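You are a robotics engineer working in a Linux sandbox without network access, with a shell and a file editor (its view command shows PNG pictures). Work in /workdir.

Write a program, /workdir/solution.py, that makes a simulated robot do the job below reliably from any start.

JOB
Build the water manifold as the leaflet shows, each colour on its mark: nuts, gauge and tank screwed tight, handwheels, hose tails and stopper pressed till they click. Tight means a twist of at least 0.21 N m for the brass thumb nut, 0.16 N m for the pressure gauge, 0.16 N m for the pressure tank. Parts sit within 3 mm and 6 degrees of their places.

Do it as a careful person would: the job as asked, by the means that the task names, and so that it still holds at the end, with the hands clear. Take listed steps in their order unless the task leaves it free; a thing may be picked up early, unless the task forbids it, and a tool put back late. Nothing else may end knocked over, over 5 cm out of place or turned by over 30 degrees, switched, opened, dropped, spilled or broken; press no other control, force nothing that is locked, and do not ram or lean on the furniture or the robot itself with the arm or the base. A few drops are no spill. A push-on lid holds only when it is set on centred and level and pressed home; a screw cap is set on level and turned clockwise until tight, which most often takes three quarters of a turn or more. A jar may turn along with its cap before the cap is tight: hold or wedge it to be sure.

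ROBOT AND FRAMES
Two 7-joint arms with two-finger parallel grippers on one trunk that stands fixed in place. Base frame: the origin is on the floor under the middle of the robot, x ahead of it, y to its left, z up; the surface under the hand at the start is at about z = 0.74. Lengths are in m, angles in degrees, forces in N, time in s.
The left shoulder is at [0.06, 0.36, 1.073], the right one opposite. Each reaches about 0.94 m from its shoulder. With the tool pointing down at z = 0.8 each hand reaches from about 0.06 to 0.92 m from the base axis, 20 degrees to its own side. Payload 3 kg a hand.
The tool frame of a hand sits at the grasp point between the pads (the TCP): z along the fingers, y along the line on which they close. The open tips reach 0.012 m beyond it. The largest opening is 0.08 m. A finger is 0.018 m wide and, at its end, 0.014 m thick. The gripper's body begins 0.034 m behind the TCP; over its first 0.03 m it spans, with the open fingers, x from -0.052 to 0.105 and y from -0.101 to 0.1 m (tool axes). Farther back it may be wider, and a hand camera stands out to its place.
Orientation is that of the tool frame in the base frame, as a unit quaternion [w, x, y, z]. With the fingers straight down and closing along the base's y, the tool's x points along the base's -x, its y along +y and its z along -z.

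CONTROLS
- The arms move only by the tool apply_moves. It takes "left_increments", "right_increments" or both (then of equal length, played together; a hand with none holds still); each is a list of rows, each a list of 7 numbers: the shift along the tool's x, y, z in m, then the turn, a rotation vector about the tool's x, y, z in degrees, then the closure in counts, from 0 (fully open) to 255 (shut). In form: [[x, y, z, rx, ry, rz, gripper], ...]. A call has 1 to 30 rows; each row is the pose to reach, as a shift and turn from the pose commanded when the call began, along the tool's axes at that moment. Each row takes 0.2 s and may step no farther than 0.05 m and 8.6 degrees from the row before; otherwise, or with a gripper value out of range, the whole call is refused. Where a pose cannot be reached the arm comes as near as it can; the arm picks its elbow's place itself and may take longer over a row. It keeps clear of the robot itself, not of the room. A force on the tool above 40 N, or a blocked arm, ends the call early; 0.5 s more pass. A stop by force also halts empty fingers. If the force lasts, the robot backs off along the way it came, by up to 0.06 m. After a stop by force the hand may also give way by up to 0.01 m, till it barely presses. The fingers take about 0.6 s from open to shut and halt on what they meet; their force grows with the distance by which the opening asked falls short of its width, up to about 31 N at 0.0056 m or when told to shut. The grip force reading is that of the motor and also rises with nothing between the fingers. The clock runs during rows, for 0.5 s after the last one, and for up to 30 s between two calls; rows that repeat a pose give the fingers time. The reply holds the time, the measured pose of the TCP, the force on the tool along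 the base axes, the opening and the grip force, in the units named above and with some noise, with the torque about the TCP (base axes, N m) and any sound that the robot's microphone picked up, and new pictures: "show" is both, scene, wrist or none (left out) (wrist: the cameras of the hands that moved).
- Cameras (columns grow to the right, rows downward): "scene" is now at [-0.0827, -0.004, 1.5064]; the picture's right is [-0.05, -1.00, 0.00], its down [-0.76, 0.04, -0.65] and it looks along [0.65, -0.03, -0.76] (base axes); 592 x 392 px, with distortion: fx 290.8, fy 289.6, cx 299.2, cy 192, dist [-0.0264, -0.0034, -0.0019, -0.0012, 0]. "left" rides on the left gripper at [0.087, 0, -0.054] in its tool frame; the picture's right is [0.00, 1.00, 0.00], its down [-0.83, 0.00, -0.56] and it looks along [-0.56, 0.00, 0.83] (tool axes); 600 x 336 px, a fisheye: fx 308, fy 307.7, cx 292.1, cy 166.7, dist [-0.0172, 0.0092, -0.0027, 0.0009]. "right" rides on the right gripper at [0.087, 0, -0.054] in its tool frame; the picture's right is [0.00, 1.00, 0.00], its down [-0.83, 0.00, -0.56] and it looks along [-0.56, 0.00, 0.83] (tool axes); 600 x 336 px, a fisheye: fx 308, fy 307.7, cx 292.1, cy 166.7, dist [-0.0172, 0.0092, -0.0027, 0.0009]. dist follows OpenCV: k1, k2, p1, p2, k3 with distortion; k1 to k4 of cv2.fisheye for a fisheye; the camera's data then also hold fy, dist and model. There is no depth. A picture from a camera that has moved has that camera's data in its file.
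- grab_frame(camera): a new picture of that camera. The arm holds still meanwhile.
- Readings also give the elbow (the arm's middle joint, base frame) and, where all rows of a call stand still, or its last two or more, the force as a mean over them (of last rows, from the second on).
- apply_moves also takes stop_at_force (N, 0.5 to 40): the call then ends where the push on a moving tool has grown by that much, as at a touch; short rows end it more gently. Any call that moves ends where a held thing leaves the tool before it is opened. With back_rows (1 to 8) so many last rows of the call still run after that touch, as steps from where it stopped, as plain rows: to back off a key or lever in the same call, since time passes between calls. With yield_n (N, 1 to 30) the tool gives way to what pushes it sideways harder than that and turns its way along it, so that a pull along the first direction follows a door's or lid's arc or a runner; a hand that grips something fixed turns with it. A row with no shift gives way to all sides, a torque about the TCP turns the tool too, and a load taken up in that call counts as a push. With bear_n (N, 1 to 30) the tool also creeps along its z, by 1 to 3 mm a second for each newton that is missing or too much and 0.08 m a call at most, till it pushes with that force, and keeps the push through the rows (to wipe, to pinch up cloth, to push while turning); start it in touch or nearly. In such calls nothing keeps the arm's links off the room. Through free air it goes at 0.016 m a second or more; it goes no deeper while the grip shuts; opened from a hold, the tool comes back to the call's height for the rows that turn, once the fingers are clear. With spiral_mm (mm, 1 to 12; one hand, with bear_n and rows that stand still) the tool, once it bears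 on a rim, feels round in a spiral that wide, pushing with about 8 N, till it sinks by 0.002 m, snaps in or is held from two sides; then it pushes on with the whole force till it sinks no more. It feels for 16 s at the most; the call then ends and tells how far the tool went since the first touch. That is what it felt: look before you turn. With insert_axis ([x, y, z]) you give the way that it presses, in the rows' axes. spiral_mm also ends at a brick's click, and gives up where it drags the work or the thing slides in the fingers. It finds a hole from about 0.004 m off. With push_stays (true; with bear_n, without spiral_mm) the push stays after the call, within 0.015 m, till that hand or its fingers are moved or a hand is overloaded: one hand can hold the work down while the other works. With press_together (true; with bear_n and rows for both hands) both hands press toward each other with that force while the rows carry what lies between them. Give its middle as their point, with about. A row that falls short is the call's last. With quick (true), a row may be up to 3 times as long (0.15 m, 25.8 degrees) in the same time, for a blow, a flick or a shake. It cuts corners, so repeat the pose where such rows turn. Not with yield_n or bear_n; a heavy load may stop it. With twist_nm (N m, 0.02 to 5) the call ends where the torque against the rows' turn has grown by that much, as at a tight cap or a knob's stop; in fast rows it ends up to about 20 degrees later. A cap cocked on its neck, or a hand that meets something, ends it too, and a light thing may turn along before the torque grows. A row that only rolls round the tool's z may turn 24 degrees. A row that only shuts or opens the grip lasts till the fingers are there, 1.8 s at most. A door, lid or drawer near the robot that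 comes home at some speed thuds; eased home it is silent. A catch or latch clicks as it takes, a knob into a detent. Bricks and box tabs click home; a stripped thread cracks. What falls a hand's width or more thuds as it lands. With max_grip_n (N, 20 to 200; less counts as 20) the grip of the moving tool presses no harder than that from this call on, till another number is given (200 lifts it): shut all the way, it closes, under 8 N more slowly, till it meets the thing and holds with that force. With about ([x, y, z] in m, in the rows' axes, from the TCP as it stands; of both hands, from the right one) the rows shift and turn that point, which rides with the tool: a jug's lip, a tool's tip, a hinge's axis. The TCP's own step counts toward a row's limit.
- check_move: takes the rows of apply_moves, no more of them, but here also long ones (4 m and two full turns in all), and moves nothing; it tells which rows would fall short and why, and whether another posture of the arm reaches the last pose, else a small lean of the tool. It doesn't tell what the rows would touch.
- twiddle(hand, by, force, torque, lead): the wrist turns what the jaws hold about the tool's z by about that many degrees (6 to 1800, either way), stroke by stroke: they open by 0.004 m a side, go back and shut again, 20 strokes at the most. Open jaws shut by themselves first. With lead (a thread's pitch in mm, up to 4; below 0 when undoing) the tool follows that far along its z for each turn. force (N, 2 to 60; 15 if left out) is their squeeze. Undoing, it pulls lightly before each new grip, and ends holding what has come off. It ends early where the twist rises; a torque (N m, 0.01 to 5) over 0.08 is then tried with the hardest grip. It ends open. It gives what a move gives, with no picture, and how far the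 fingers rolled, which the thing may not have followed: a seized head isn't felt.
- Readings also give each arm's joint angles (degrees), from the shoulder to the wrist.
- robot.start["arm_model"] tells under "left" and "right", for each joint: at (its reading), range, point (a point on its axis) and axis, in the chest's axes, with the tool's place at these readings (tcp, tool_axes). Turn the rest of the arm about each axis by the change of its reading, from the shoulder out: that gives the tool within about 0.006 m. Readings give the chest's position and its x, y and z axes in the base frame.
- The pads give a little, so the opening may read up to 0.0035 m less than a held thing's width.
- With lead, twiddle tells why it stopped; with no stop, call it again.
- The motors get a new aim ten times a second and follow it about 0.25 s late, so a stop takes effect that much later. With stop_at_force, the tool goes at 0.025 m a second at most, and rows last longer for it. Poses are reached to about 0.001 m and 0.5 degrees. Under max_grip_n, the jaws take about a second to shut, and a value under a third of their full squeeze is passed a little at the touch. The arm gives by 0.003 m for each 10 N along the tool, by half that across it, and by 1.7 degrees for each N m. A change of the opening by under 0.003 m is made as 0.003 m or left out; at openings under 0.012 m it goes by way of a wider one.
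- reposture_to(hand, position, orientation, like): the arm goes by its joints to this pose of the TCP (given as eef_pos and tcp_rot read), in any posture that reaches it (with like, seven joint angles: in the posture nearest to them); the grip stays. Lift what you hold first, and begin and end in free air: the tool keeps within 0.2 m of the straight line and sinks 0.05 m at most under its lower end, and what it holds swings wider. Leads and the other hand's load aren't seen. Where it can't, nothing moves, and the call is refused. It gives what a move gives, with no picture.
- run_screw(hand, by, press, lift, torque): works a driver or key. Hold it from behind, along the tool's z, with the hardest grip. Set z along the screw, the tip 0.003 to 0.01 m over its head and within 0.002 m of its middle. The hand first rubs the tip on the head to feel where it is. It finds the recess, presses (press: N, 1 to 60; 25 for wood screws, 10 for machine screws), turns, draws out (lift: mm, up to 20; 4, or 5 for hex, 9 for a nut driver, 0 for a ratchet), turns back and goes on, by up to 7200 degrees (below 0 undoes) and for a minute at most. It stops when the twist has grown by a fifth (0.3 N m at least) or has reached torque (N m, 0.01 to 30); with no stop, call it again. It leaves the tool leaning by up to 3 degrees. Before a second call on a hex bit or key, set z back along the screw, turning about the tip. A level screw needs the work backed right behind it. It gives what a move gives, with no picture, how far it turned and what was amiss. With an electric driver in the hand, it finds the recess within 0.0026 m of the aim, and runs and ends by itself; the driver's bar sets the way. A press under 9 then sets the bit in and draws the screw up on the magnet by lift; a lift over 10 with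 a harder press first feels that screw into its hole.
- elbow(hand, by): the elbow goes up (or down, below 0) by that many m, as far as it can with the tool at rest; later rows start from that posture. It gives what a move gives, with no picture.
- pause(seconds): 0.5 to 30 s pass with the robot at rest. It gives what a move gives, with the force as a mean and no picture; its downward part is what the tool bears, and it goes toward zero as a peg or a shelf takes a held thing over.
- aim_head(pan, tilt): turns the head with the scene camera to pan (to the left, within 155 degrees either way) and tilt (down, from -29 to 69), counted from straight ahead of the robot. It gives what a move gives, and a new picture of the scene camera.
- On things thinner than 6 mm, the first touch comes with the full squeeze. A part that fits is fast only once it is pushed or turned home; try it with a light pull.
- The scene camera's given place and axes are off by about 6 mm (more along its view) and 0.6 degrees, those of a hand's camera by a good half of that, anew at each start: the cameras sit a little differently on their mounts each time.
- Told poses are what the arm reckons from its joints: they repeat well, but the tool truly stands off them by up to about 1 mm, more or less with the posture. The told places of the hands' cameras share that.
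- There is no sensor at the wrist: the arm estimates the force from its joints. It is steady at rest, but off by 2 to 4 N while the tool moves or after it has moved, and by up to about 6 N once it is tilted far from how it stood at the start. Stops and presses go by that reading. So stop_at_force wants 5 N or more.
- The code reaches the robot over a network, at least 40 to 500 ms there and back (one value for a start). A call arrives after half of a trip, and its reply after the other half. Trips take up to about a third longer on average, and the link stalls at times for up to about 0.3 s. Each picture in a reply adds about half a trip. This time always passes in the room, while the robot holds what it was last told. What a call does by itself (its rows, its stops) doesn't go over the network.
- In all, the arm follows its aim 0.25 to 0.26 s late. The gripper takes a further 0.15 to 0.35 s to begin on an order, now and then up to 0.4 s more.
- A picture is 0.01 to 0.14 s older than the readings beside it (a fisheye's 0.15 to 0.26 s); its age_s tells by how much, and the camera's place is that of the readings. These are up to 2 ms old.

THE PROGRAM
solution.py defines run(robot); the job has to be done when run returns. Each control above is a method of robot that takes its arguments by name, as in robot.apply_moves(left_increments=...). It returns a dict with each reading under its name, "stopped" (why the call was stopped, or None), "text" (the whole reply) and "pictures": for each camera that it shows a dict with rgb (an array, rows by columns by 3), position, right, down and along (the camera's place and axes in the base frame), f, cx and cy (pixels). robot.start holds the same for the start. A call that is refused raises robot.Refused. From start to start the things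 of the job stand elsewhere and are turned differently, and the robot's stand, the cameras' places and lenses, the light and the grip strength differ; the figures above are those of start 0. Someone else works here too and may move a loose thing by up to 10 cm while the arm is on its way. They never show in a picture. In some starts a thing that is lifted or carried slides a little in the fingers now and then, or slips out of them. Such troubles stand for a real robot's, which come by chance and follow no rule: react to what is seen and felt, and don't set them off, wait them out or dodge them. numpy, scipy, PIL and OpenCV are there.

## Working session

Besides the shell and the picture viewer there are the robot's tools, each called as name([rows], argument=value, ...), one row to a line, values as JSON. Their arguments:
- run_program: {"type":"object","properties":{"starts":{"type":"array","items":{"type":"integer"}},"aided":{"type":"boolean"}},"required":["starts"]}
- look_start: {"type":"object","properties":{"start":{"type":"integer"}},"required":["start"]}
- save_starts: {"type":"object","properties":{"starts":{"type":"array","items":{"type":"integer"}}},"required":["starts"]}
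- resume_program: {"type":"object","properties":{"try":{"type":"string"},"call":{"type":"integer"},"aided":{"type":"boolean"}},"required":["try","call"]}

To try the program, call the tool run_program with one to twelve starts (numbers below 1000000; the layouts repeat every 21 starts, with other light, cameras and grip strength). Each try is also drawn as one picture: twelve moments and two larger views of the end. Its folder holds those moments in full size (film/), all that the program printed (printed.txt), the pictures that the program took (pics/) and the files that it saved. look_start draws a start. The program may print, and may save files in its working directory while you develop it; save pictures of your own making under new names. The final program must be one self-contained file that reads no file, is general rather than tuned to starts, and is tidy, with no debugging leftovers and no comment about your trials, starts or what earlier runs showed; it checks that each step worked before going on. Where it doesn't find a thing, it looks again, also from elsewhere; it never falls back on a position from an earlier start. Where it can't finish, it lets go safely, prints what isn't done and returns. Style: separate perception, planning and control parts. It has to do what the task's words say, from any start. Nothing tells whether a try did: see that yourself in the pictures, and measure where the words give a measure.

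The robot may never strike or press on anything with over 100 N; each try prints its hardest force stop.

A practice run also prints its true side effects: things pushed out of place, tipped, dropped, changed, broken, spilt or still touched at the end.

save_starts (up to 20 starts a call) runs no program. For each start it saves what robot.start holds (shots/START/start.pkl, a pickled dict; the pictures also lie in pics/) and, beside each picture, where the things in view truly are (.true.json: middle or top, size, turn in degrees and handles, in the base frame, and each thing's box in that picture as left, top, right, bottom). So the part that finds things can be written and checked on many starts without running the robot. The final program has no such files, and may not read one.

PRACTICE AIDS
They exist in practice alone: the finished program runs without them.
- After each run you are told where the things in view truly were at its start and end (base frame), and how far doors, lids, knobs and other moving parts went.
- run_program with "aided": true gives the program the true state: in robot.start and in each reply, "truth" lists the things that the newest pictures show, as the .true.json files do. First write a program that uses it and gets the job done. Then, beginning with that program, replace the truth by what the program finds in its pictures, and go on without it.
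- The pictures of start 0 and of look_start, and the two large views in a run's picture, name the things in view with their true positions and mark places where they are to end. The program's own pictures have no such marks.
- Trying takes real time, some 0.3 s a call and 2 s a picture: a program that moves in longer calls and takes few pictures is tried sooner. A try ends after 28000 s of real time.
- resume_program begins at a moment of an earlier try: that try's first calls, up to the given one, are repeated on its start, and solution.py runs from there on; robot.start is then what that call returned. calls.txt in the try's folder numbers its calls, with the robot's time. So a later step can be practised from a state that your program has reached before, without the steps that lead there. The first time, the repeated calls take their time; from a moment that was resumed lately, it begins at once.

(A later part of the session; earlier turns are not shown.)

```bash
cd /workdir; cat dev/src/50_planning.py
```

```text
# ======================================================================================
# Planning: grips, hand-overs, resting places and routes (costs are in seconds)
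# ======================================================================================

LEAST_ROOM, AMPLE_ROOM, TRAVEL_ROOM = 2 * MM, 7 * MM, 15 * MM
FENCE = 0.59               # how far the hands may go to either side of the board's middle
HOVER = 70 * MM
ROW_SHIFT, ROW_TURN, ROW_ROLL = 45 * MM, 8.0, 23.0
FIRST_STROKE = 170         # degrees by which a tippy part is screwed in before the hand lets go
HAND_OVER_COST, SET_DOWN_COST = 20, 60


@dataclass
class Load:
    """A held part: its pose in the tool frame, and its width between the fingers."""
    kind: Kind
    pose: Pose
    width: float

    @property
    def box(self):
        points = self.pose.apply(self.kind.skin)
        return np.column_stack([points.min(0), points.max(0)])[None]


@dataclass
class Aim:
    """A pose for a hand and the opening of its fingers there."""
    hand: "Hand"
    tool: Pose
    opening: float
    cost: float = 0.0
    load: Load = None          # what the hand will hold once it shuts there
    body: Body = None          # the loose part that this is

    def dearer(self, cost, **changes):
        return replace(self, cost=self.cost + cost, **changes)


def cheapest(aims):
    return min(filter(None, aims), key=lambda aim: aim.cost, default=None)


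def swept_hand(opening):
    """The room that the hand needs to come and go along its own axis."""
    boxes = hand_boxes(opening)
    boxes[:, 2, 0] = boxes[:, 2, 0].min() - HOVER
    return boxes


@cache
def hand_skin(opening):
    return np.vstack([cuboid(GREY, *box / MM, spacing=6).skin for box in hand_boxes(opening)])


def box_distance(points, boxes):
    """The least distance between the points and the boxes; zero if a point lies inside."""
    outside = np.maximum(np.maximum(boxes[..., 0] - points[:, None], points[:, None] - boxes[..., 1]), 0)
    return np.sqrt((outside ** 2).sum(-1).min(initial=1))


class Obstacles:
    """Everything on the bench, as points."""

    def __init__(self, scene, *without):
        self.scene = scene
        self.points = np.vstack([body.skin for body in scene.bodies(*without) + [Body(BOARD_RIM, scene.board)]])

    def room(self, tool, boxes):
        """How far boxes in the tool frame stay off everything. The floor is known best, so its gap counts more."""
        corners = tool.apply(box_corners(boxes).reshape(-1, 3))
        fenced = corners[(corners[:, 2] < 1.05) | (np.abs(corners[:, 1]) > 0.55)]
        bounds = min((corners[:, 2] - self.scene.floor(corners)).min(), FENCE - np.abs(self.scene.board.local(fenced)[:, 0]).max(initial=0))
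        if bounds < 0:
            return bounds
        near = ((self.points > corners.min(0) - TRAVEL_ROOM) & (self.points < corners.max(0) + TRAVEL_ROOM)).all(1)
        return min(3 * bounds, box_distance(tool.local(self.points[near]), boxes), TRAVEL_ROOM)


def lies_on(upper, lower):
    if norm(upper.centre - lower.centre) > upper.kind.radius + lower.kind.radius:
        return False
    above, below = np.nonzero(cdist(upper.skin[:, :2], lower.skin[:, :2]) < 2 * MM)
    return len(above) > 20 and (upper.skin[above, 2] - lower.skin[below, 2]).mean() > 4 * MM


def plate_grips(pose):
    for roll, shift in itertools.product((0, -7, 7, -12, 12), (0, -52, 52)):
        yield pose.apply([shift * MM, 0, 6 * MM]), turn(pose.x, roll) @ -pose.z, turn(pose.x, roll) @ pose.y, 32


def side_grips(body):
    pose = body.pose
    beneath = swing(UP, pose.z) @ AHEAD if body.tilt % 180 < 1 else unit(pose.z[2] * pose.z - UP)
    for azimuth in range(0, 360, 15):
        closing = np.cross(pose.z, turn(pose.z, azimuth) @ beneath)
        for height, width, slants in body.kind.grips:
            for slant in {*slants, np.clip(round(body.tilt), min(slants), max(slants))}:
                yield pose.p + height * MM * pose.z, turn(closing, -slant) @ -pose.z, closing, width


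def end_grips(body):
    if body.kind.end_grip and 50 < body.tilt < 130:
        (height, width, offset), axis = body.kind.end_grip, body.pose.z
        closing = unit(axis * [1, 1, 0]) if abs(axis[2]) < 0.25 else axis
        for roll, aside in itertools.product(range(-45, 46, 15), (0, -4, 4)):
            pointing = turn(closing, roll) @ unit(closing[2] * closing - UP)
            place = body.pose.p + (height * axis - offset * pointing + aside * np.cross(closing, pointing)) * MM
            yield place, pointing, closing, width + 15 * norm(closing - axis)


def grip_poses(body):
    """Poses of a hand that could take the body from above, with the width between its fingers."""
    grips = plate_grips(body.pose) if body.kind is PLATE else [*side_grips(body), *end_grips(body)]
    return [(Pose(place, axes_from(pointing, sign * closing)), width * MM)
            for place, pointing, closing, width in grips if -pointing[2] > np.cos(np.radians(50)) for sign in (1, -1)]


def ways_to_rest(load):
    """The load resting at the origin on a level top, in each way that keeps the hand clear of that top."""
    axis, corners = tool_axes() @ load.pose.z, box_corners(hand_boxes(load.width + 10 * MM)).reshape(-1, 3)
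    bodies = [resting(load.kind, swing(axis, turn(UP, heading(axis)) @ turn(LEFT, tilt) @ UP) @ tool_axes() @ load.pose.R, (0, 0), 0)
              for tilt in load.kind.rests if abs(angle_between(axis, UP) - tilt) < 48]
    return [body for body in bodies if body.pose.apply(load.pose.local(corners))[:, 2].min() > 0]


def pinches_cleanly(load):
    """Whether only the pads meet the part when the hand shuts on it."""
    points = load.pose.apply(load.kind.skin)
    return box_distance(points, swept_hand(load.width + 2 * MM)) > 0


def slant_of(tool):
    return angle_between(tool.z, -UP)


def opening_for(width, slack):
    return min(width + slack, WIDEST_OPENING)


def leg(start, goal, spin_change):
    """Rows from one pose to another, with the spare spin as a quick roll half-way."""
    spin, tilt = spin_of(start.R), 1.3 * angle_between(start.z, goal.z)
    count = 2 * int(np.ceil(max(norm(goal.p - start.p) / ROW_SHIFT, tilt / (0.8 * ROW_TURN), 1) / 2))
    limit = count * 0.8 * (ROW_TURN - tilt / count)
    roll = spin_change - np.clip(spin_change, -limit, limit)
    rolls = int(np.ceil(abs(roll) / ROW_ROLL))
    stations = [(t, 0) for t in range(1, count // 2 + 1)] + [(count // 2, i / rolls) for i in range(1, rolls + 1)] \
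        + [(t, 1) for t in range(count // 2 + 1, count + 1)]
    return [Pose(start.p + (goal.p - start.p) * t / count,
                 tool_axes(spin + (spin_change - roll) * t / count + roll * rolled, start.z + (goal.z - start.z) * t / count))
            for t, rolled in stations]


def line(start, goal, step=ROW_SHIFT):
    """Rows straight from one pose to a near one."""
    rotation = Rotation.from_matrix(goal.R @ start.R.T).as_rotvec()
    count = int(np.ceil(max(norm(goal.p - start.p) / step, np.degrees(norm(rotation)) / ROW_TURN, 1)))
    return [start.turned(spun(t * rotation)).shifted(t * (goal.p - start.p)) for t in np.arange(1, count + 1) / count]


def route(hand, goal, obstacles=None):
    """Rows that take a hand to the goal, as low over the obstacles as is safe; None if there is no way."""
    start, boxes = hand.tool, hand_boxes(hand.gap)
    if start.is_near(goal, 20 * MM, 20):
        return line(start, goal)
    if hand.load:
        boxes = np.vstack([boxes, hand.load.box])
    spin_change = hand.chain.spin_change(hand.joints, start, goal)
    best, best_room = None, LEAST_ROOM
    for level in min(start.p[2], goal.p[2]) + np.arange(0, 0.25, 0.02):
        first, last = (pose.shifted(UP * max(level - pose.p[2], 0)) for pose in (start, goal))
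        across = leg(first, last, spin_change)
        room = min(obstacles.room(pose, boxes) for pose in halved([first] + across)) if obstacles else TRAVEL_ROOM
        if room > best_room:
            rise, descent = (line(a, b) if norm(a.p - b.p) else [] for a, b in ((start, first), (last, goal)))
            best, best_room = rise + across + descent, room
        if room >= TRAVEL_ROOM:
            break
    return best


def halved(poses):
    """The poses, and those half-way between them."""
    return poses + [Pose((a.p + b.p) / 2, axes_from(a.z + b.z, a.y + b.y)) for a, b in zip(poses, poses[1:])]


def viewpoint(hand, target, spin, distance, lean):
    """The pose from which the hand's camera looks at the target; leaning makes it look more steeply."""
    axes = tool_axes(spin, turn(UP, spin) @ turn(LEFT, lean) @ -UP)
    return Pose(target - axes @ hand.camera.apply([0, 0, distance]), axes)


def parking_pose(hand):
    return Pose([0.54, 0.4 * hand.outward, 1.22], tool_axes(-20 * hand.outward))


def overview_pose(hand, attempt):
    return Pose([0.4 + 0.05 * (attempt % 2), (0.15 - 0.1 * (attempt % 3)) * hand.outward, 1.06], tool_axes())


def survey_poses(hand, block):
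    """Poses that show the block from several sides, and then the hand's half of the bench."""
    side = hand.outward
    stations = [(-0.01, 0, BLOCK_TOP, 0, 0.28, 0), (0, 0.02, BLOCK_TOP, -80, 0.26, 0), (0, 0.06, BLOCK_TOP, 80, 0.28, 10),
                (0, 0.04, BLOCK_TOP, 0, 0.22, 25), (-0.13, 0.05, BOARD_TOP, 0, 0.28, 25), (-0.10, 0.32, BOARD_TOP, 0, 0.28, 25),
                (0.04, 0.32, BOARD_TOP, 0, 0.28, 10), (0.17, 0.32, BOARD_TOP, 0, 0.3, 0), (0.18, 0.08, BOARD_TOP, 0, 0.3, 0)]
    return [viewpoint(hand, np.array([block.p[0] + x, block.p[1] + side * y, z]), side * spin, distance, lean)
            for x, y, z, spin, distance, lean in stations]


class Planner:
    """Chooses the next pose from the state of the scene and the hands."""

    def __init__(self, scene, hands):
        self.scene, self.hands = scene, hands
        self.refused, self.onward_costs = [], {}

    def start_afresh(self):
        self.refused, self.onward_costs = [], {}

    def refuse(self, aim):
        """Keeps later plans away from a pose that did not work."""
        self.refused.append(aim)
        self.onward_costs = {}

    def other(self, hand):
        return self.hands[1 - self.hands.index(hand)]

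    def slot_for(self, kind):
        return next(slot for slot in SLOTS if slot.kind is kind and slot not in self.scene.filled)

    def within_reach(self, aims):
        """The aims that their hands can take, each with the cost of getting there."""
        found = []
        for hand in self.hands:
            own = [aim for aim in aims if aim.hand is hand
                   and not any(bad.hand is hand and bad.tool.is_near(aim.tool, 25 * MM, 10) for bad in self.refused)]
            if own:
                now, joints_now = hand.tool, hand.joints
                _, solved_there = hand.chain.solve([aim.tool for aim in own])
                for aim, there, joints, short in zip(own, solved_there, *hand.chain.solve([aim.tool.backed(HOVER) for aim in own])):
                    wrist = aim.tool.backed(0.2).p
                    crossing = max(-hand.outward * wrist[1], -hand.outward * aim.tool.p[1] - 0.08)
                    cramping = 0.32 - norm((wrist - hand.chain.shoulder)[:2])
                    if there and short and wrist[0] > 0.2 and cramping < 0.04 and crossing < 0.28:
                        travel = 3 * norm(aim.tool.p - now.p) + 0.6 * abs(joints[6] - joints_now[6])
                        found.append(aim.dearer(travel + slant_of(aim.tool) / 5 + 30 * max(crossing, 0) + 200 * max(cramping, 0)))
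        return sorted(found, key=lambda aim: aim.cost)

    @staticmethod
    def with_room(aim, obstacles, short=0.0):
        """The aim with a cost for its lack of room, or None if it has too little; the hand may stop a little short."""
        room = obstacles.room(aim.tool.shifted(short * UP), swept_hand(aim.opening))
        return aim.dearer(1.5 * max(AMPLE_ROOM - room, 0) / MM) if room >= LEAST_ROOM else None

    def best(self, aims, complete):
        """The cheapest of the aims once `complete` has added what else each costs, or has ruled it out."""
        best = None
        for aim in self.within_reach(aims):
            if best and aim.cost >= best.cost:
                break
            best = cheapest([best, complete(aim)])
        return best

    def fetch(self, kind):
        """The grip on a part of this kind, or else on a part that is in the way of one; None if there is neither."""
        wanted = [body for body in self.scene.loose if body.kind is kind]
        if aim := cheapest(self.grip(body) for body in wanted):
            return aim
        for body in wanted:
            distances = {other: cdist(body.skin[::9], other.skin[::9]).min() for other in self.scene.loose if other is not body}
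            near = sorted((other for other in distances if distances[other] < 0.12), key=distances.get)
            for away in [[other] for other in near] + [near]:
                if self.grip(body, away) and (aim := cheapest(self.grip(other, wanted=False) for other in away)):
                    return aim
        return None

    def grip(self, body, away=(), wanted=True):
        """The best grip on a loose part, as if the parts `away` were gone; a wanted one should lead on to its slot."""
        if any(lies_on(other, body) for other in self.scene.loose if other is not body and other not in away):
            return None
        obstacles, slot = Obstacles(self.scene, body, *away), self.slot_for(body.kind)
        carrying = 10 * norm(slot.pose(self.scene.block, 0).p - body.centre)

        def complete(aim):
            choices = []
            for back, (slack, cost) in itertools.product((0, 2, 4, 6, 7.5, 9), ((16, 0), (9, 3), (5, 8))):
                cost += back ** 2 / 10
                if not choices or choices[-1].cost > aim.cost + cost:
                    tool, width = aim.tool.shifted(back * MM * unit(UP - aim.tool.y[2] * aim.tool.y)), aim.opening
                    load = Load(body.kind, tool.inverse() @ body.pose, width)
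                    choice = self.with_room(aim.dearer(cost, tool=tool, load=load, opening=opening_for(width, slack * MM)), obstacles)
                    if choice and pinches_cleanly(load) and obstacles.room(tool, hand_boxes(width)[:FINGER_BOXES]) > MM:
                        choices.append(cheapest(choices + [choice]))
            return choices[-1].dearer(self.onward_cost(aim.hand, choices[-1].load) if wanted else 0) if choices else None

        return self.best([Aim(hand, tool, width, carrying, body=body) for tool, width in grip_poses(body) for hand in self.hands], complete)

    def onward_cost(self, hand, load):
        """What it takes to get a part from this grip into its slot."""
        key = (hand, load.kind, *np.round(np.r_[load.pose.p / (4 * MM), 8 * load.pose.z]).astype(int))
        if key not in self.onward_costs:
            if seating := self.seating(hand, load):
                self.onward_costs[key] = slant_of(seating.tool) / 3
            elif meeting := self.hand_over(hand, load):
                self.onward_costs[key] = HAND_OVER_COST + meeting[1].cost / 4
            else:
                self.onward_costs[key] = SET_DOWN_COST if ways_to_rest(load) else 3 * SET_DOWN_COST
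        return self.onward_costs[key]

    def seating(self, hand, load):
        """The pose in which the hand has put its load into the slot, or None."""
        kind = load.kind
        if angle_between(load.pose.z, -UP) > (8 if kind.is_tippy else 32):
            return None
        seat, obstacles = self.slot_for(kind).pose(self.scene.block, kind.entered), Obstacles(self.scene)
        aims = [Aim(hand, seat.turned(turn(UP, yaw)) @ load.pose.inverse(), opening_for(load.width, slack * MM), cost)
                for yaw in range(0, 360, 180 if kind is PLATE else 15) for slack, cost in ((14, 0), (7, 2))]

        def complete(aim):
            if kind.is_tippy and hand.chain.roll_range(hand.chain.solve([aim.tool])[0][0])[1] < FIRST_STROKE:
                return None
            return self.with_room(aim, obstacles, 2 * MM)

        return self.best(aims, complete)

    def taking_poses(self, load):
        """Poses in the holder's tool frame in which the other hand can take the load by its head, with their room."""
        height, width, _ = load.kind.grips[0]
        axis = load.pose.z
        across = np.cross(axis, UP) if 20 < angle_between(axis, UP) < 160 else LEFT
        for azimuth, back in itertools.product((0, 180, 90, 270), (0, 3 * MM)):
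            tool = Pose(load.pose.p + (height * MM + back) * axis, axes_from(-axis, turn(axis, azimuth) @ across))
            opening = opening_for(width * MM, 14 * MM)
            room = box_distance(tool.apply(hand_skin(opening)), swept_hand(opening_for(load.width, 10 * MM)))
            if room >= LEAST_ROOM:
                yield tool, opening, Load(load.kind, tool.inverse() @ load.pose, width * MM), (back + 2 * max(AMPLE_ROOM - room, 0)) / MM

    def hand_over(self, giver, load):
        """The aims of both hands at which the other takes the load so that it can seat it, or None."""
        if load.kind is PLATE or angle_between(load.pose.z, -UP) < 60:
            return None
        taker, obstacles, pairs = self.other(giver), Obstacles(self.scene), []
        for relative, opening, taken, cost in self.taking_poses(load):
            if not self.seating(taker, taken):
                continue
            onward = UP - relative.z
            below = np.cross(onward, UP + relative.z if norm(UP + relative.z) > 0.3 else AHEAD)
            for x, z, twist in itertools.product((0, 0.08), (0.95, 1.0, 1.05), (0, -30, 30, 90, -90, 180)):
                toward = -giver.outward * LEFT
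                axes = axes_from(toward, turn(toward, twist) @ np.cross(toward, -UP)) @ axes_from(onward, below).T
                tool = Pose([np.clip(self.scene.board.p[0] - 0.07, 0.42, 0.5) + x, 0, z], axes)
                extra = cost + 40 * (x + z - 0.95) + abs(twist) / 15
                pairs.append((Aim(giver, tool, opening_for(load.width, 10 * MM), extra), Aim(taker, tool @ relative, opening, extra, taken)))
        in_reach = {aim.tool for aim in self.within_reach([aim for pair in pairs for aim in pair])}
        for give, take in sorted(pairs, key=lambda pair: pair[0].cost):
            poses = ((give.tool, np.vstack([swept_hand(give.opening), load.box])), (take.tool, swept_hand(take.opening)))
            if {give.tool, take.tool} <= in_reach and all(obstacles.room(*pose) >= TRAVEL_ROOM for pose in poses):
                return give, take
        return None

    def resting_place(self, hand, load):
        """The pose in which the hand has set its load down on a free spot from which it can go on, or None."""
        scene, kind, obstacles = self.scene, load.kind, Obstacles(self.scene)
        others = np.array([body.centre for body in scene.loose] + [scene.block.p])
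        grid = scene.board.apply([[x * MM, y * MM, 0] for x in range(-390, 391, 30) for y in range(-130, 131, 26)])
        ways = [flat_pose((0, 0, 0), spin) @ body.pose for body in ways_to_rest(load) for spin in range(0, 360, 45)]
        aims, grip = [], load.pose.inverse()
        for spot in grid[(cdist(grid[:, :2], obstacles.points[obstacles.points[:, 2] > BOARD_TOP + MM, :2][::5]).min(1) > 0.03)]:
            crowding = 60 * (np.maximum(0.13 - norm(others - spot), 0).sum() + max(abs(spot[1]) - 0.18, 0))
            for way in ways:
                body = Body(kind, way.shifted(spot))
                aims.append(Aim(hand, body.pose @ grip, opening_for(load.width, 10 * MM), crowding + 30 * (body.tilt > 170), body=body))
        trials = itertools.count()

        def complete(aim):
            around = box_distance(aim.body.pose.local(obstacles.points), np.column_stack([kind.skin.min(0), kind.skin.max(0)])[None])
            if around < TRAVEL_ROOM or not self.with_room(aim, obstacles, MM):
                return None
            return aim if next(trials) > 150 or self.leads_on(aim.body, obstacles) else aim.dearer(SET_DOWN_COST)

        return self.best(aims, complete)

    def leads_on(self, body, obstacles):
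        """Whether a nearly upright hand can take the part in a grip that leads on to its slot."""
        aims = [Aim(hand, tool, opening_for(width, 16 * MM), load=Load(body.kind, tool.inverse() @ body.pose, width))
                for tool, width in grip_poses(body) if slant_of(tool) < 12 for hand in self.hands]
        return any(self.with_room(aim, obstacles, 8 * MM) and self.onward_cost(aim.hand, aim.load) < SET_DOWN_COST
                   for aim in self.within_reach(aims))

    def over(self, slot, height, opening):
        """An upright hand over the slot, with its TCP at this height over the block, or None."""
        spot, obstacles = slot.pose(self.scene.block, height).p, Obstacles(self.scene, slot)
        aims = [Aim(hand, Pose(spot, tool_axes(spin)), opening, 20 * norm(hand.tool.p - spot)) for hand in self.hands for spin in range(0, 360, 10)]
        return self.best(aims, lambda aim: self.with_room(aim, obstacles))

    def lookouts(self, spot):
        """Aims of an empty hand that show a spot from its left and from its right."""
        obstacles, aims = Obstacles(self.scene), []
        for offset in (0.07, -0.07):
            choices = [Aim(hand, viewpoint(hand, spot + offset * LEFT, spin, distance, lean), hand.gap, (25 - lean) / 2 + abs(spin) / 20)
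                       for hand in self.hands if not hand.load and (not aims or hand is aims[0].hand)
                       for spin, distance, lean in itertools.product((0, -45, 45), (0.24, 0.29), (20, 10, 0))]
            aim = self.best(choices, lambda aim: aim if obstacles.room(aim.tool, hand_boxes(aim.opening)) >= TRAVEL_ROOM else None)
            aims += [aim] if aim else []
        return aims
```

```bash
cd /workdir; cat dev/src/30_views.py
```

```text
# ======================================================================================
# Perception: pictures, colours and the fitting of shapes
# ======================================================================================

USUAL_WHITE = np.array([200.0, 190, 175])


def sample(image, pixels):
    """The image at (column, row) positions, given in an array of rows and columns; zero outside it."""
    return cv2.remap(image, pixels.astype(np.float32), None, cv2.INTER_LINEAR)


def fill(canvas, pixels, value):
    hull = cv2.convexHull(np.clip(pixels * 16, -1e6, 1e6).astype(np.int32))
    cv2.fillConvexPoly(canvas, hull, value, shift=4)


def chroma(rgb):
    """Redness and yellowness, which hardly change with light and shade."""
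    return -np.diff(np.log(rgb + 4.0), axis=-1)


def haze(image):
    small = cv2.resize(image, None, fx=1 / 8, fy=1 / 8, interpolation=cv2.INTER_AREA)
    return cv2.resize(cv2.GaussianBlur(small, (0, 0), 3), image.shape[::-1])


def colour_odds(rgb, white):
    """For each colour, from -1 (surely not) to 1 (surely), given how the camera shows the block's top."""
    smooth = cv2.GaussianBlur(rgb, (0, 0), 0.6)
    redness, yellowness = np.moveaxis(chroma(smooth) - chroma(white), -1, 0).astype(np.float32)
    light = smooth[..., 0] / np.float32(white[0])
    red = expit((redness - 0.48 - 0.2 * np.maximum(yellowness - 0.2, 0)) / 0.04)
    blue = expit((-0.27 - yellowness - 0.5 * redness) / 0.04)
    brass = expit((yellowness - 0.7) / 0.05) * (1 - red)
    grey = expit((0.2 - yellowness - 0.5 * redness) / 0.03) * (1 - blue)
    brown = np.clip(1 - red - blue - brass - grey, 1e-4, 1)
    ground = haze(brown * light) / haze(brown)
    dark = expit((np.minimum(0.45, 0.8 * ground) - light) / 0.03)
    sooty = expit((0.5 - light / ground) / 0.04) * expit((0.36 - redness) / 0.03)
    black = np.maximum(grey * dark + brown * sooty, expit((0.36 - light / ground) / 0.03) * brass)
    black *= 1 - cv2.dilate(blue, np.ones((5, 5)))
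    bright = expit((light / ground - 1.03) / 0.03)
    brass = np.maximum(brass, bright * expit((yellowness - 0.26 - 2.8 * redness) / 0.04) * expit((yellowness - 0.1) / 0.03))
    brass = np.maximum(brass, bright * cv2.morphologyEx(brass, cv2.MORPH_CLOSE, np.ones((9, 9))))
    fringe = cv2.dilate(brass * (1 - black), np.ones((5, 5))) * cv2.dilate(np.maximum(grey * (1 - dark), blue), np.ones((5, 5)))
    brass = np.maximum(brass, fringe * brown)
    wood = expit((0.14 + 1.3 * redness - yellowness) / 0.025)
    chances = [red, blue, brass, black, grey * (1 - dark), grey, brown * wood, brown * (1 - wood), 1 - grey]
    return 2 * np.stack(chances, -1) - 1


class View:
    """A picture of a wrist camera, with the state of its arm."""

    def __init__(self, picture, side, joints, tool, gap):
        self.rgb, self.side, self.joints, self.told_tool, self.gap = picture["rgb"], side, joints, tool, gap
        self.focal, self.middle = np.array([picture["f"], picture["fy"]]), np.array([picture["cx"], picture["cy"]])
        self.distortion = np.r_[picture["dist"][::-1], 1]
        self.told = Pose(picture["position"], axes_from(picture["along"], picture["down"]))
        self.pose, self.tool, self.white = self.told, tool, USUAL_WHITE

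    def calibrate(self, calibration):
        deflection = calibration.deflection(self.joints)
        self.pose, self.tool = deflection @ self.told @ calibration.mount, deflection @ self.told_tool
        if self.white is not calibration.white:
            self.white = calibration.white
            self.__dict__.pop("odds", None)
        return self

    def project(self, points):
        local = self.pose.local(points)
        off_axis = norm(local[..., :2])[..., None] + 1e-12
        angle = np.minimum(np.arctan2(off_axis, local[..., 2:]), 1.6)
        return self.middle + self.focal * angle * np.polyval(self.distortion, angle ** 2) * local[..., :2] / off_axis

    @cached_property
    def open(self):
        """1 where the picture shows the scene, 0 at its rim and on the fingers."""
        rows, columns = np.indices(self.rgb.shape[:2])
        mask = (np.hypot(columns - self.middle[0], rows - self.middle[1]) < 1.02 * self.focal[0]).astype(np.uint8)
        for corners in box_corners(hand_boxes(self.gap)[:FINGER_BOXES]):
            fill(mask, self.project(self.tool.apply(corners)), 0)
        return cv2.erode(mask, np.ones((7, 7), np.uint8), borderValue=0).astype(np.float32)

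    @cached_property
    def odds(self):
        return colour_odds(self.shades, self.white) * self.open[..., None]

    @cached_property
    def shades(self):
        return self.rgb.astype(np.float32)

    def shows(self, points):
        return sample(self.open, self.project(np.reshape(points, (1, -1, 3))))[0] > 0.5

    def steepness(self, point):
        return angle_between(self.pose.p - point, UP)


class Lens:
    """An ideal camera at `eye` that is aimed at `target`; its picture is in metres at the target."""

    def __init__(self, eye, target):
        self.eye, self.target, self.distance = eye, target, norm(target - eye)
        self.pose = Pose(eye, swing(UP, target - eye))

    def project(self, points):
        local = self.pose.local(points)
        return self.distance * local[..., :2] / np.maximum(local[..., 2:], 0.05 * self.distance)

    def back_to_front(self, body):
        eye = body.pose.local(self.eye)
        level = [abs(np.clip(eye[2], solid.bounds[0][2], solid.bounds[1][2]) - eye[2]) for solid in body.kind.solids]
        return [body.kind.solids[i] for i in np.argsort(level, kind="stable")[::-1]]

    def neighbours(self, bodies, radius):
        """The solids of other bodies near the target in the picture, and whether each may hide it."""
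        for body in bodies:
            eye, target = body.pose.local(self.eye), body.pose.local(self.target)
            depth = self.pose.local(body.centre)[2]
            if depth > 2 * body.kind.radius and norm(self.project(body.centre)) > radius + 2 * body.kind.radius * self.distance / depth:
                continue
            for solid in body.kind.solids:
                nearest = np.clip(target, *solid.bounds)
                points = body.pose.apply(solid.corners if len(solid.corners) > 8 or depth > 2 * body.kind.radius else solid.skin)
                points = points[unit(points - self.eye) @ self.pose.z > 0.2]
                if len(points) > 2:
                    yield body.kind, solid.colour, self.project(points), np.dot(target - nearest, eye - nearest) < 0


def hull_of(flat):
    """Indices of the convex hull of flat points, and the outward normal of the edge after each."""
    ring = cv2.convexHull((flat / MM).astype(np.float32), returnPoints=False)[:, 0]
    edges = unit(flat[np.roll(ring, -1)] - flat[ring])
    return ring, edges[:, ::-1] * [1, -1]


def outside_by(flat, points):
    """How far each point lies outside the convex hull of the flat points (negative inside)."""
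    ring, normals = hull_of(flat)
    return (points @ normals.T - (flat[ring] * normals).sum(1)).max(1)


def outline(body, eye, others=(), spacing=1.5 * MM):
    """Points on the body's visible colour borders, with their tangents and the colour within."""
    lens = Lens(eye, body.centre)
    spacing = max(spacing, body.kind.radius / 60)
    solids = lens.back_to_front(body)
    corners = [body.pose.apply(solid.corners) for solid in solids]
    flats = [lens.project(points) for points in corners]
    screens = [flat for _, _, flat, in_front in lens.neighbours(others, body.kind.radius) if in_front]
    found = []
    for i, solid in enumerate(solids):
        ring, normals = hull_of(flats[i])
        start, step = corners[i][ring], corners[i][np.roll(ring, -1)] - corners[i][ring]
        lengths = norm(step) * norm(np.cross(unit(step), unit(start - eye))) + 1e-9
        along = np.arange(spacing / 2, lengths.sum(), spacing)
        edge = np.searchsorted(np.cumsum(lengths), along)
        points = start[edge] + step[edge] * (1 - (np.cumsum(lengths)[edge] - along) / lengths[edge])[:, None]
        flat, keep = lens.project(points), np.ones(len(points), bool)
        for behind, solid_behind in zip(flats[:i], solids):
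            covered = outside_by(behind, flat + 0.5 * MM * normals[edge]) < 0
            keep[covered] = solid_behind.colour != solid.colour
        for screen in flats[i + 1:] + screens:
            keep &= outside_by(screen, flat) > 0.5 * MM
        found.append((points[keep], unit(step[edge])[keep], np.full(keep.sum(), solid.colour)))
    return [np.concatenate(column) for column in zip(*found)]


@dataclass
class Borders:
    """How far a view shows a border off each point of an outline (in pixels), and how sure that is.

    `slopes` tells how each point moves towards its border as the body shifts and turns about its centre.
    """
    slopes: np.ndarray
    offsets: np.ndarray
    weights: np.ndarray

    @staticmethod
    def joined(many):
        return Borders(*(np.concatenate(column) for column in zip(*((b.slopes, b.offsets, b.weights) for b in many))))

    def step(self, scale, stiffness, moved):
        """The change that best meets the borders, against a spring that is already stretched by `moved`."""
        step, spring = np.zeros(len(moved)), stiffness.T @ stiffness
        for _ in range(5):
            trust = self.weights / (1 + ((self.offsets - self.slopes @ step) / scale) ** 2)
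            step = np.linalg.solve(self.slopes.T @ (trust[:, None] * self.slopes) + spring,
                                   self.slopes.T @ (trust * self.offsets) - spring @ moved)
        return step

    def judge(self, body, step):
        misses = np.where(self.weights > 0.3, np.minimum(np.abs(self.offsets - self.slopes @ step) / 1.2, 1), 1)
        met = int((misses < 1).sum())
        return Fit(body, met / max(len(misses), 1), met, misses.mean() if met else 1.0)


def find_borders(view, body, reach, others=()):
    """Looks up to `reach` pixels to each side of the outline: by colour, and over a short reach by sharpness."""
    points, tangents, colours = outline(body, view.pose.p, others)
    if not len(points):
        return Borders(np.zeros((0, 6)), np.zeros(0), np.zeros(0))
    pixels, each, span = view.project(points), np.arange(len(points)), 6
    normals = unit(view.project(points + 0.1 * MM * tangents) - pixels)[:, ::-1] * [1, -1]
    steps = np.arange(-2 * reach - span, 2 * reach + span + 1) / 2
    lines = pixels[:, None] + steps[:, None] * normals[:, None]
    total = np.pad(np.cumsum(sample(view.odds, lines)[each, :, colours], 1), ((0, 0), (1, 0)))
    index = np.arange(span, len(steps) - span)
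    contrast = (total[:, index] - total[:, index - span] - total[:, index + span + 1] + total[:, index + 1]) / (2 * span)
    merit = contrast * (1 - 0.3 * (steps[index] / reach) ** 2)
    if reach <= 2:
        shades = sample(view.shades, lines)
        merit = norm(shades[:, index + 1] + shades[:, index + 2] - shades[:, index - 1] - shades[:, index - 2])
    best = np.clip(merit.argmax(1), 1, len(index) - 2)
    before, peak, after = (merit[each, best + k] for k in (-1, 0, 1))
    offsets = steps[index][best] + 0.25 * np.clip((after - before) / np.maximum(2 * peak - before - after, 1e-6), -1, 1)
    weights = np.clip(2.5 * contrast[each, best] - 0.25, 0, 1) * (peak >= np.maximum(before, after))
    push = np.stack([((view.project(points + 0.1 * MM * d) - pixels) * normals).sum(1) for d in np.eye(3)], 1) / (0.1 * MM)
    shown = sample(view.open, lines[:, [span - 2, len(steps) // 2, 1 - span]]).min(1) > 0.9
    return Borders(np.hstack([push, np.cross(points - body.centre, push)])[shown], offsets[shown], weights[shown])


@dataclass
class Fit:
    body: Body
    agreement: float   # the share of the outline that lies on a border in the pictures
    support: int       # the number of outline points that do
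    error: float       # how far the outline lies off them, from 0 to 1


SWELL = 0.4   # pixels by which glare and blur may widen a whole outline
FREE = (0.02, 0.02, 0.02, 30, 30, 30)
FLAT = (0.05, 0.05, 1e-5, 0.005, 0.005, 30)
RESTING = (0.02, 0.02, 0.1 * MM, 0.005, 0.005, 20)
AT_HEIGHT = (0.02, 0.02, 0.1 * MM, 5, 5, 20)
UNROLLED = (0.02, 0.02, 0.02, 0.005, 30, 30)
TOUCH_UP = (2 * MM, 2 * MM, 0.1 * MM, 0.2, 0.2, 2)
NUDGED = (3 * MM, 3 * MM, 0.01 * MM, 0.005, 0.005, 0.3)
IN_HAND = (1.5 * MM, 0.3 * MM, 1.5 * MM, 0.5, 2, 0.5)
IN_SLOT = (0.2 * MM, 0.2 * MM, 5 * MM, 0.1, 0.1, 0.1)


def springs(leeway):
    return 1 / np.r_[leeway[:3], np.radians(leeway[3:])]


def fit_pose(body, views, reaches=(6, 4, 3, 2, 2), leeway=FREE, axes=np.eye(3), others=()):
    """Moves the body until its outline meets the views; `leeway` limits shifts and turns along `axes`."""
    stiffness = block_diag(springs(leeway)[:, None] * np.kron(np.eye(2), axes.T), 1 / SWELL)
    start, moved = body, np.zeros(6)
    for reach in reaches:
        borders = Borders.joined([find_borders(view, body, reach, others) for view in views])
        borders.slopes = np.column_stack([borders.slopes, np.ones(len(borders.slopes))])
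        step = borders.step(0.4 * reach, stiffness, np.r_[moved, 0])
        moved += step[:6]
        body = Body(body.kind, start.pose.turned(spun(moved[3:]), start.centre).shifted(moved[:3]), tuple(views))
    return borders.judge(body, step)


class Chip:
    """An undistorted cut-out of a view round a point, without what other bodies hide or account for."""

    def __init__(self, view, centre, radius, others, cell=1.5 * MM, hiding=True):
        self.lens, self.cell, self.half = Lens(view.pose.p, centre), cell, int(radius / cell)
        span = np.arange(-self.half, self.half + 1) * cell
        self.points = self.lens.pose.apply(np.stack([*np.meshgrid(span, span), np.full((len(span),) * 2, self.lens.distance)], -1))
        self.odds = np.ascontiguousarray(np.moveaxis(sample(view.odds, view.project(self.points)), -1, 0))
        masks = np.zeros((len(self.odds) + 1, *self.odds.shape[1:]), np.uint8)
        for kind, colour, flat, in_front in self.lens.neighbours(others, 1.5 * radius):
            accounted = range(HOLE) if kind is LEAFLET else {colour, BLACK, PALE, GREY}
            for channel in [-1] if in_front and hiding else accounted:
                fill(masks[channel], self.half + flat / cell, 1)
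        masks = np.array([cv2.dilate(mask, np.ones((3, 3), np.uint8)) for mask in masks]) > 0
        self.odds[masks[-1] | masks[:-1] & (self.odds > 0)] = 0

    def project(self, points):
        return self.half + self.lens.project(points) / self.cell

    def paint(self, body):
        """The body's colours in this picture, without their blurred borders."""
        canvas = np.full(self.odds.shape[1:], 255, np.uint8)
        for solid in self.lens.back_to_front(body):
            fill(canvas, self.project(body.pose.apply(solid.corners)), solid.colour)
        cross = cv2.getStructuringElement(cv2.MORPH_CROSS, (3, 3))
        canvas[cv2.morphologyEx(canvas, cv2.MORPH_GRADIENT, cross) > 0] = 255
        return canvas

    def evidence(self, body):
        """The colour odds summed over the body's picture, the area of it that shows and its whole area, in square mm."""
        canvas = self.paint(body)
        rows, columns = np.nonzero(canvas != 255)
        odds = self.odds[canvas[rows, columns], rows, columns]
        return (self.cell / MM) ** 2 * np.array([odds.sum(), np.count_nonzero(odds), len(odds)])

    def evidence_when_shifted(self, body, shifts):
        """The same sum, with the body shifted in the picture by each of `shifts`."""
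        canvas = self.paint(body)
        left, top, width, height = cv2.boundingRect((canvas != 255).astype(np.uint8))
        cut = canvas[top:top + height, left:left + width]
        response = sum(cv2.matchTemplate(self.odds[colour], (cut == colour).astype(np.float32), cv2.TM_CCORR)
                       for colour in body.kind.colours)
        return (self.cell / MM) ** 2 * sample(response, shifts + [left, top])

    def blobs(self):
        """The area, colour and middle of each patch in a part's colour."""
        for colour in (RED, BLUE, BRASS, BLACK, PALE):
            mask = cv2.morphologyEx((self.odds[colour] > 0.3).astype(np.uint8), cv2.MORPH_OPEN, np.ones((3, 3), np.uint8))
            _, labels, stats, _ = cv2.connectedComponentsWithStats(mask)
            for label, area in enumerate(stats[1:, 4] * (self.cell / MM) ** 2, 1):
                yield area, colour, self.points[labels == label].mean(0)


class FloorPlan:
    """The colour odds on a level plane, from the views that look most steeply on each spot."""

    def __init__(self, views, height, middle, half_size, cell=3 * MM):
        self.cell = cell
        self.corner = np.r_[np.subtract(middle[:2], half_size), height]
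        rows, columns = np.indices((2 * np.array(half_size)[::-1] / cell).astype(int))
        self.points = self.corner + np.stack([columns, rows, 0 * rows], -1) * cell
        total, weight = 0, 1e-9
        for view in views:
            pixels = view.project(self.points)
            steep = (unit(view.pose.p - self.points)[..., 2:] ** 10).astype(np.float32)
            total = total + steep * sample(view.odds, pixels)
            weight = weight + steep * sample(view.open, pixels)[..., None]
        self.odds = (total / weight).astype(np.float32)

    def match(self, patches, yaws):
        """Where a flat pattern of (colour, weight, corners) fits best: its pose, and its mean odds."""
        best = (-np.inf, None)
        for yaw in yaws:
            turned = [(corners @ turn(UP, yaw).T)[:, :2] / self.cell for _, _, corners in patches]
            low, high = np.floor(np.vstack(turned).min(0)), np.ceil(np.vstack(turned).max(0))
            templates = {colour: np.zeros((high - low + 1).astype(int)[::-1], np.float32) for colour, _, _ in patches}
            for (colour, weight, _), flat in zip(patches, turned):
                fill(templates[colour], flat - low, weight)
            response = sum(cv2.matchTemplate(np.ascontiguousarray(self.odds[..., colour]), template, cv2.TM_CCORR)
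                           for colour, template in templates.items())
            _, peak, _, place = cv2.minMaxLoc(response / sum(np.abs(t).sum() for t in templates.values()))
            if peak > best[0]:
                best = (peak, flat_pose(self.corner + np.r_[place - low, 0] * self.cell, yaw))
        return best[1], best[0]
```

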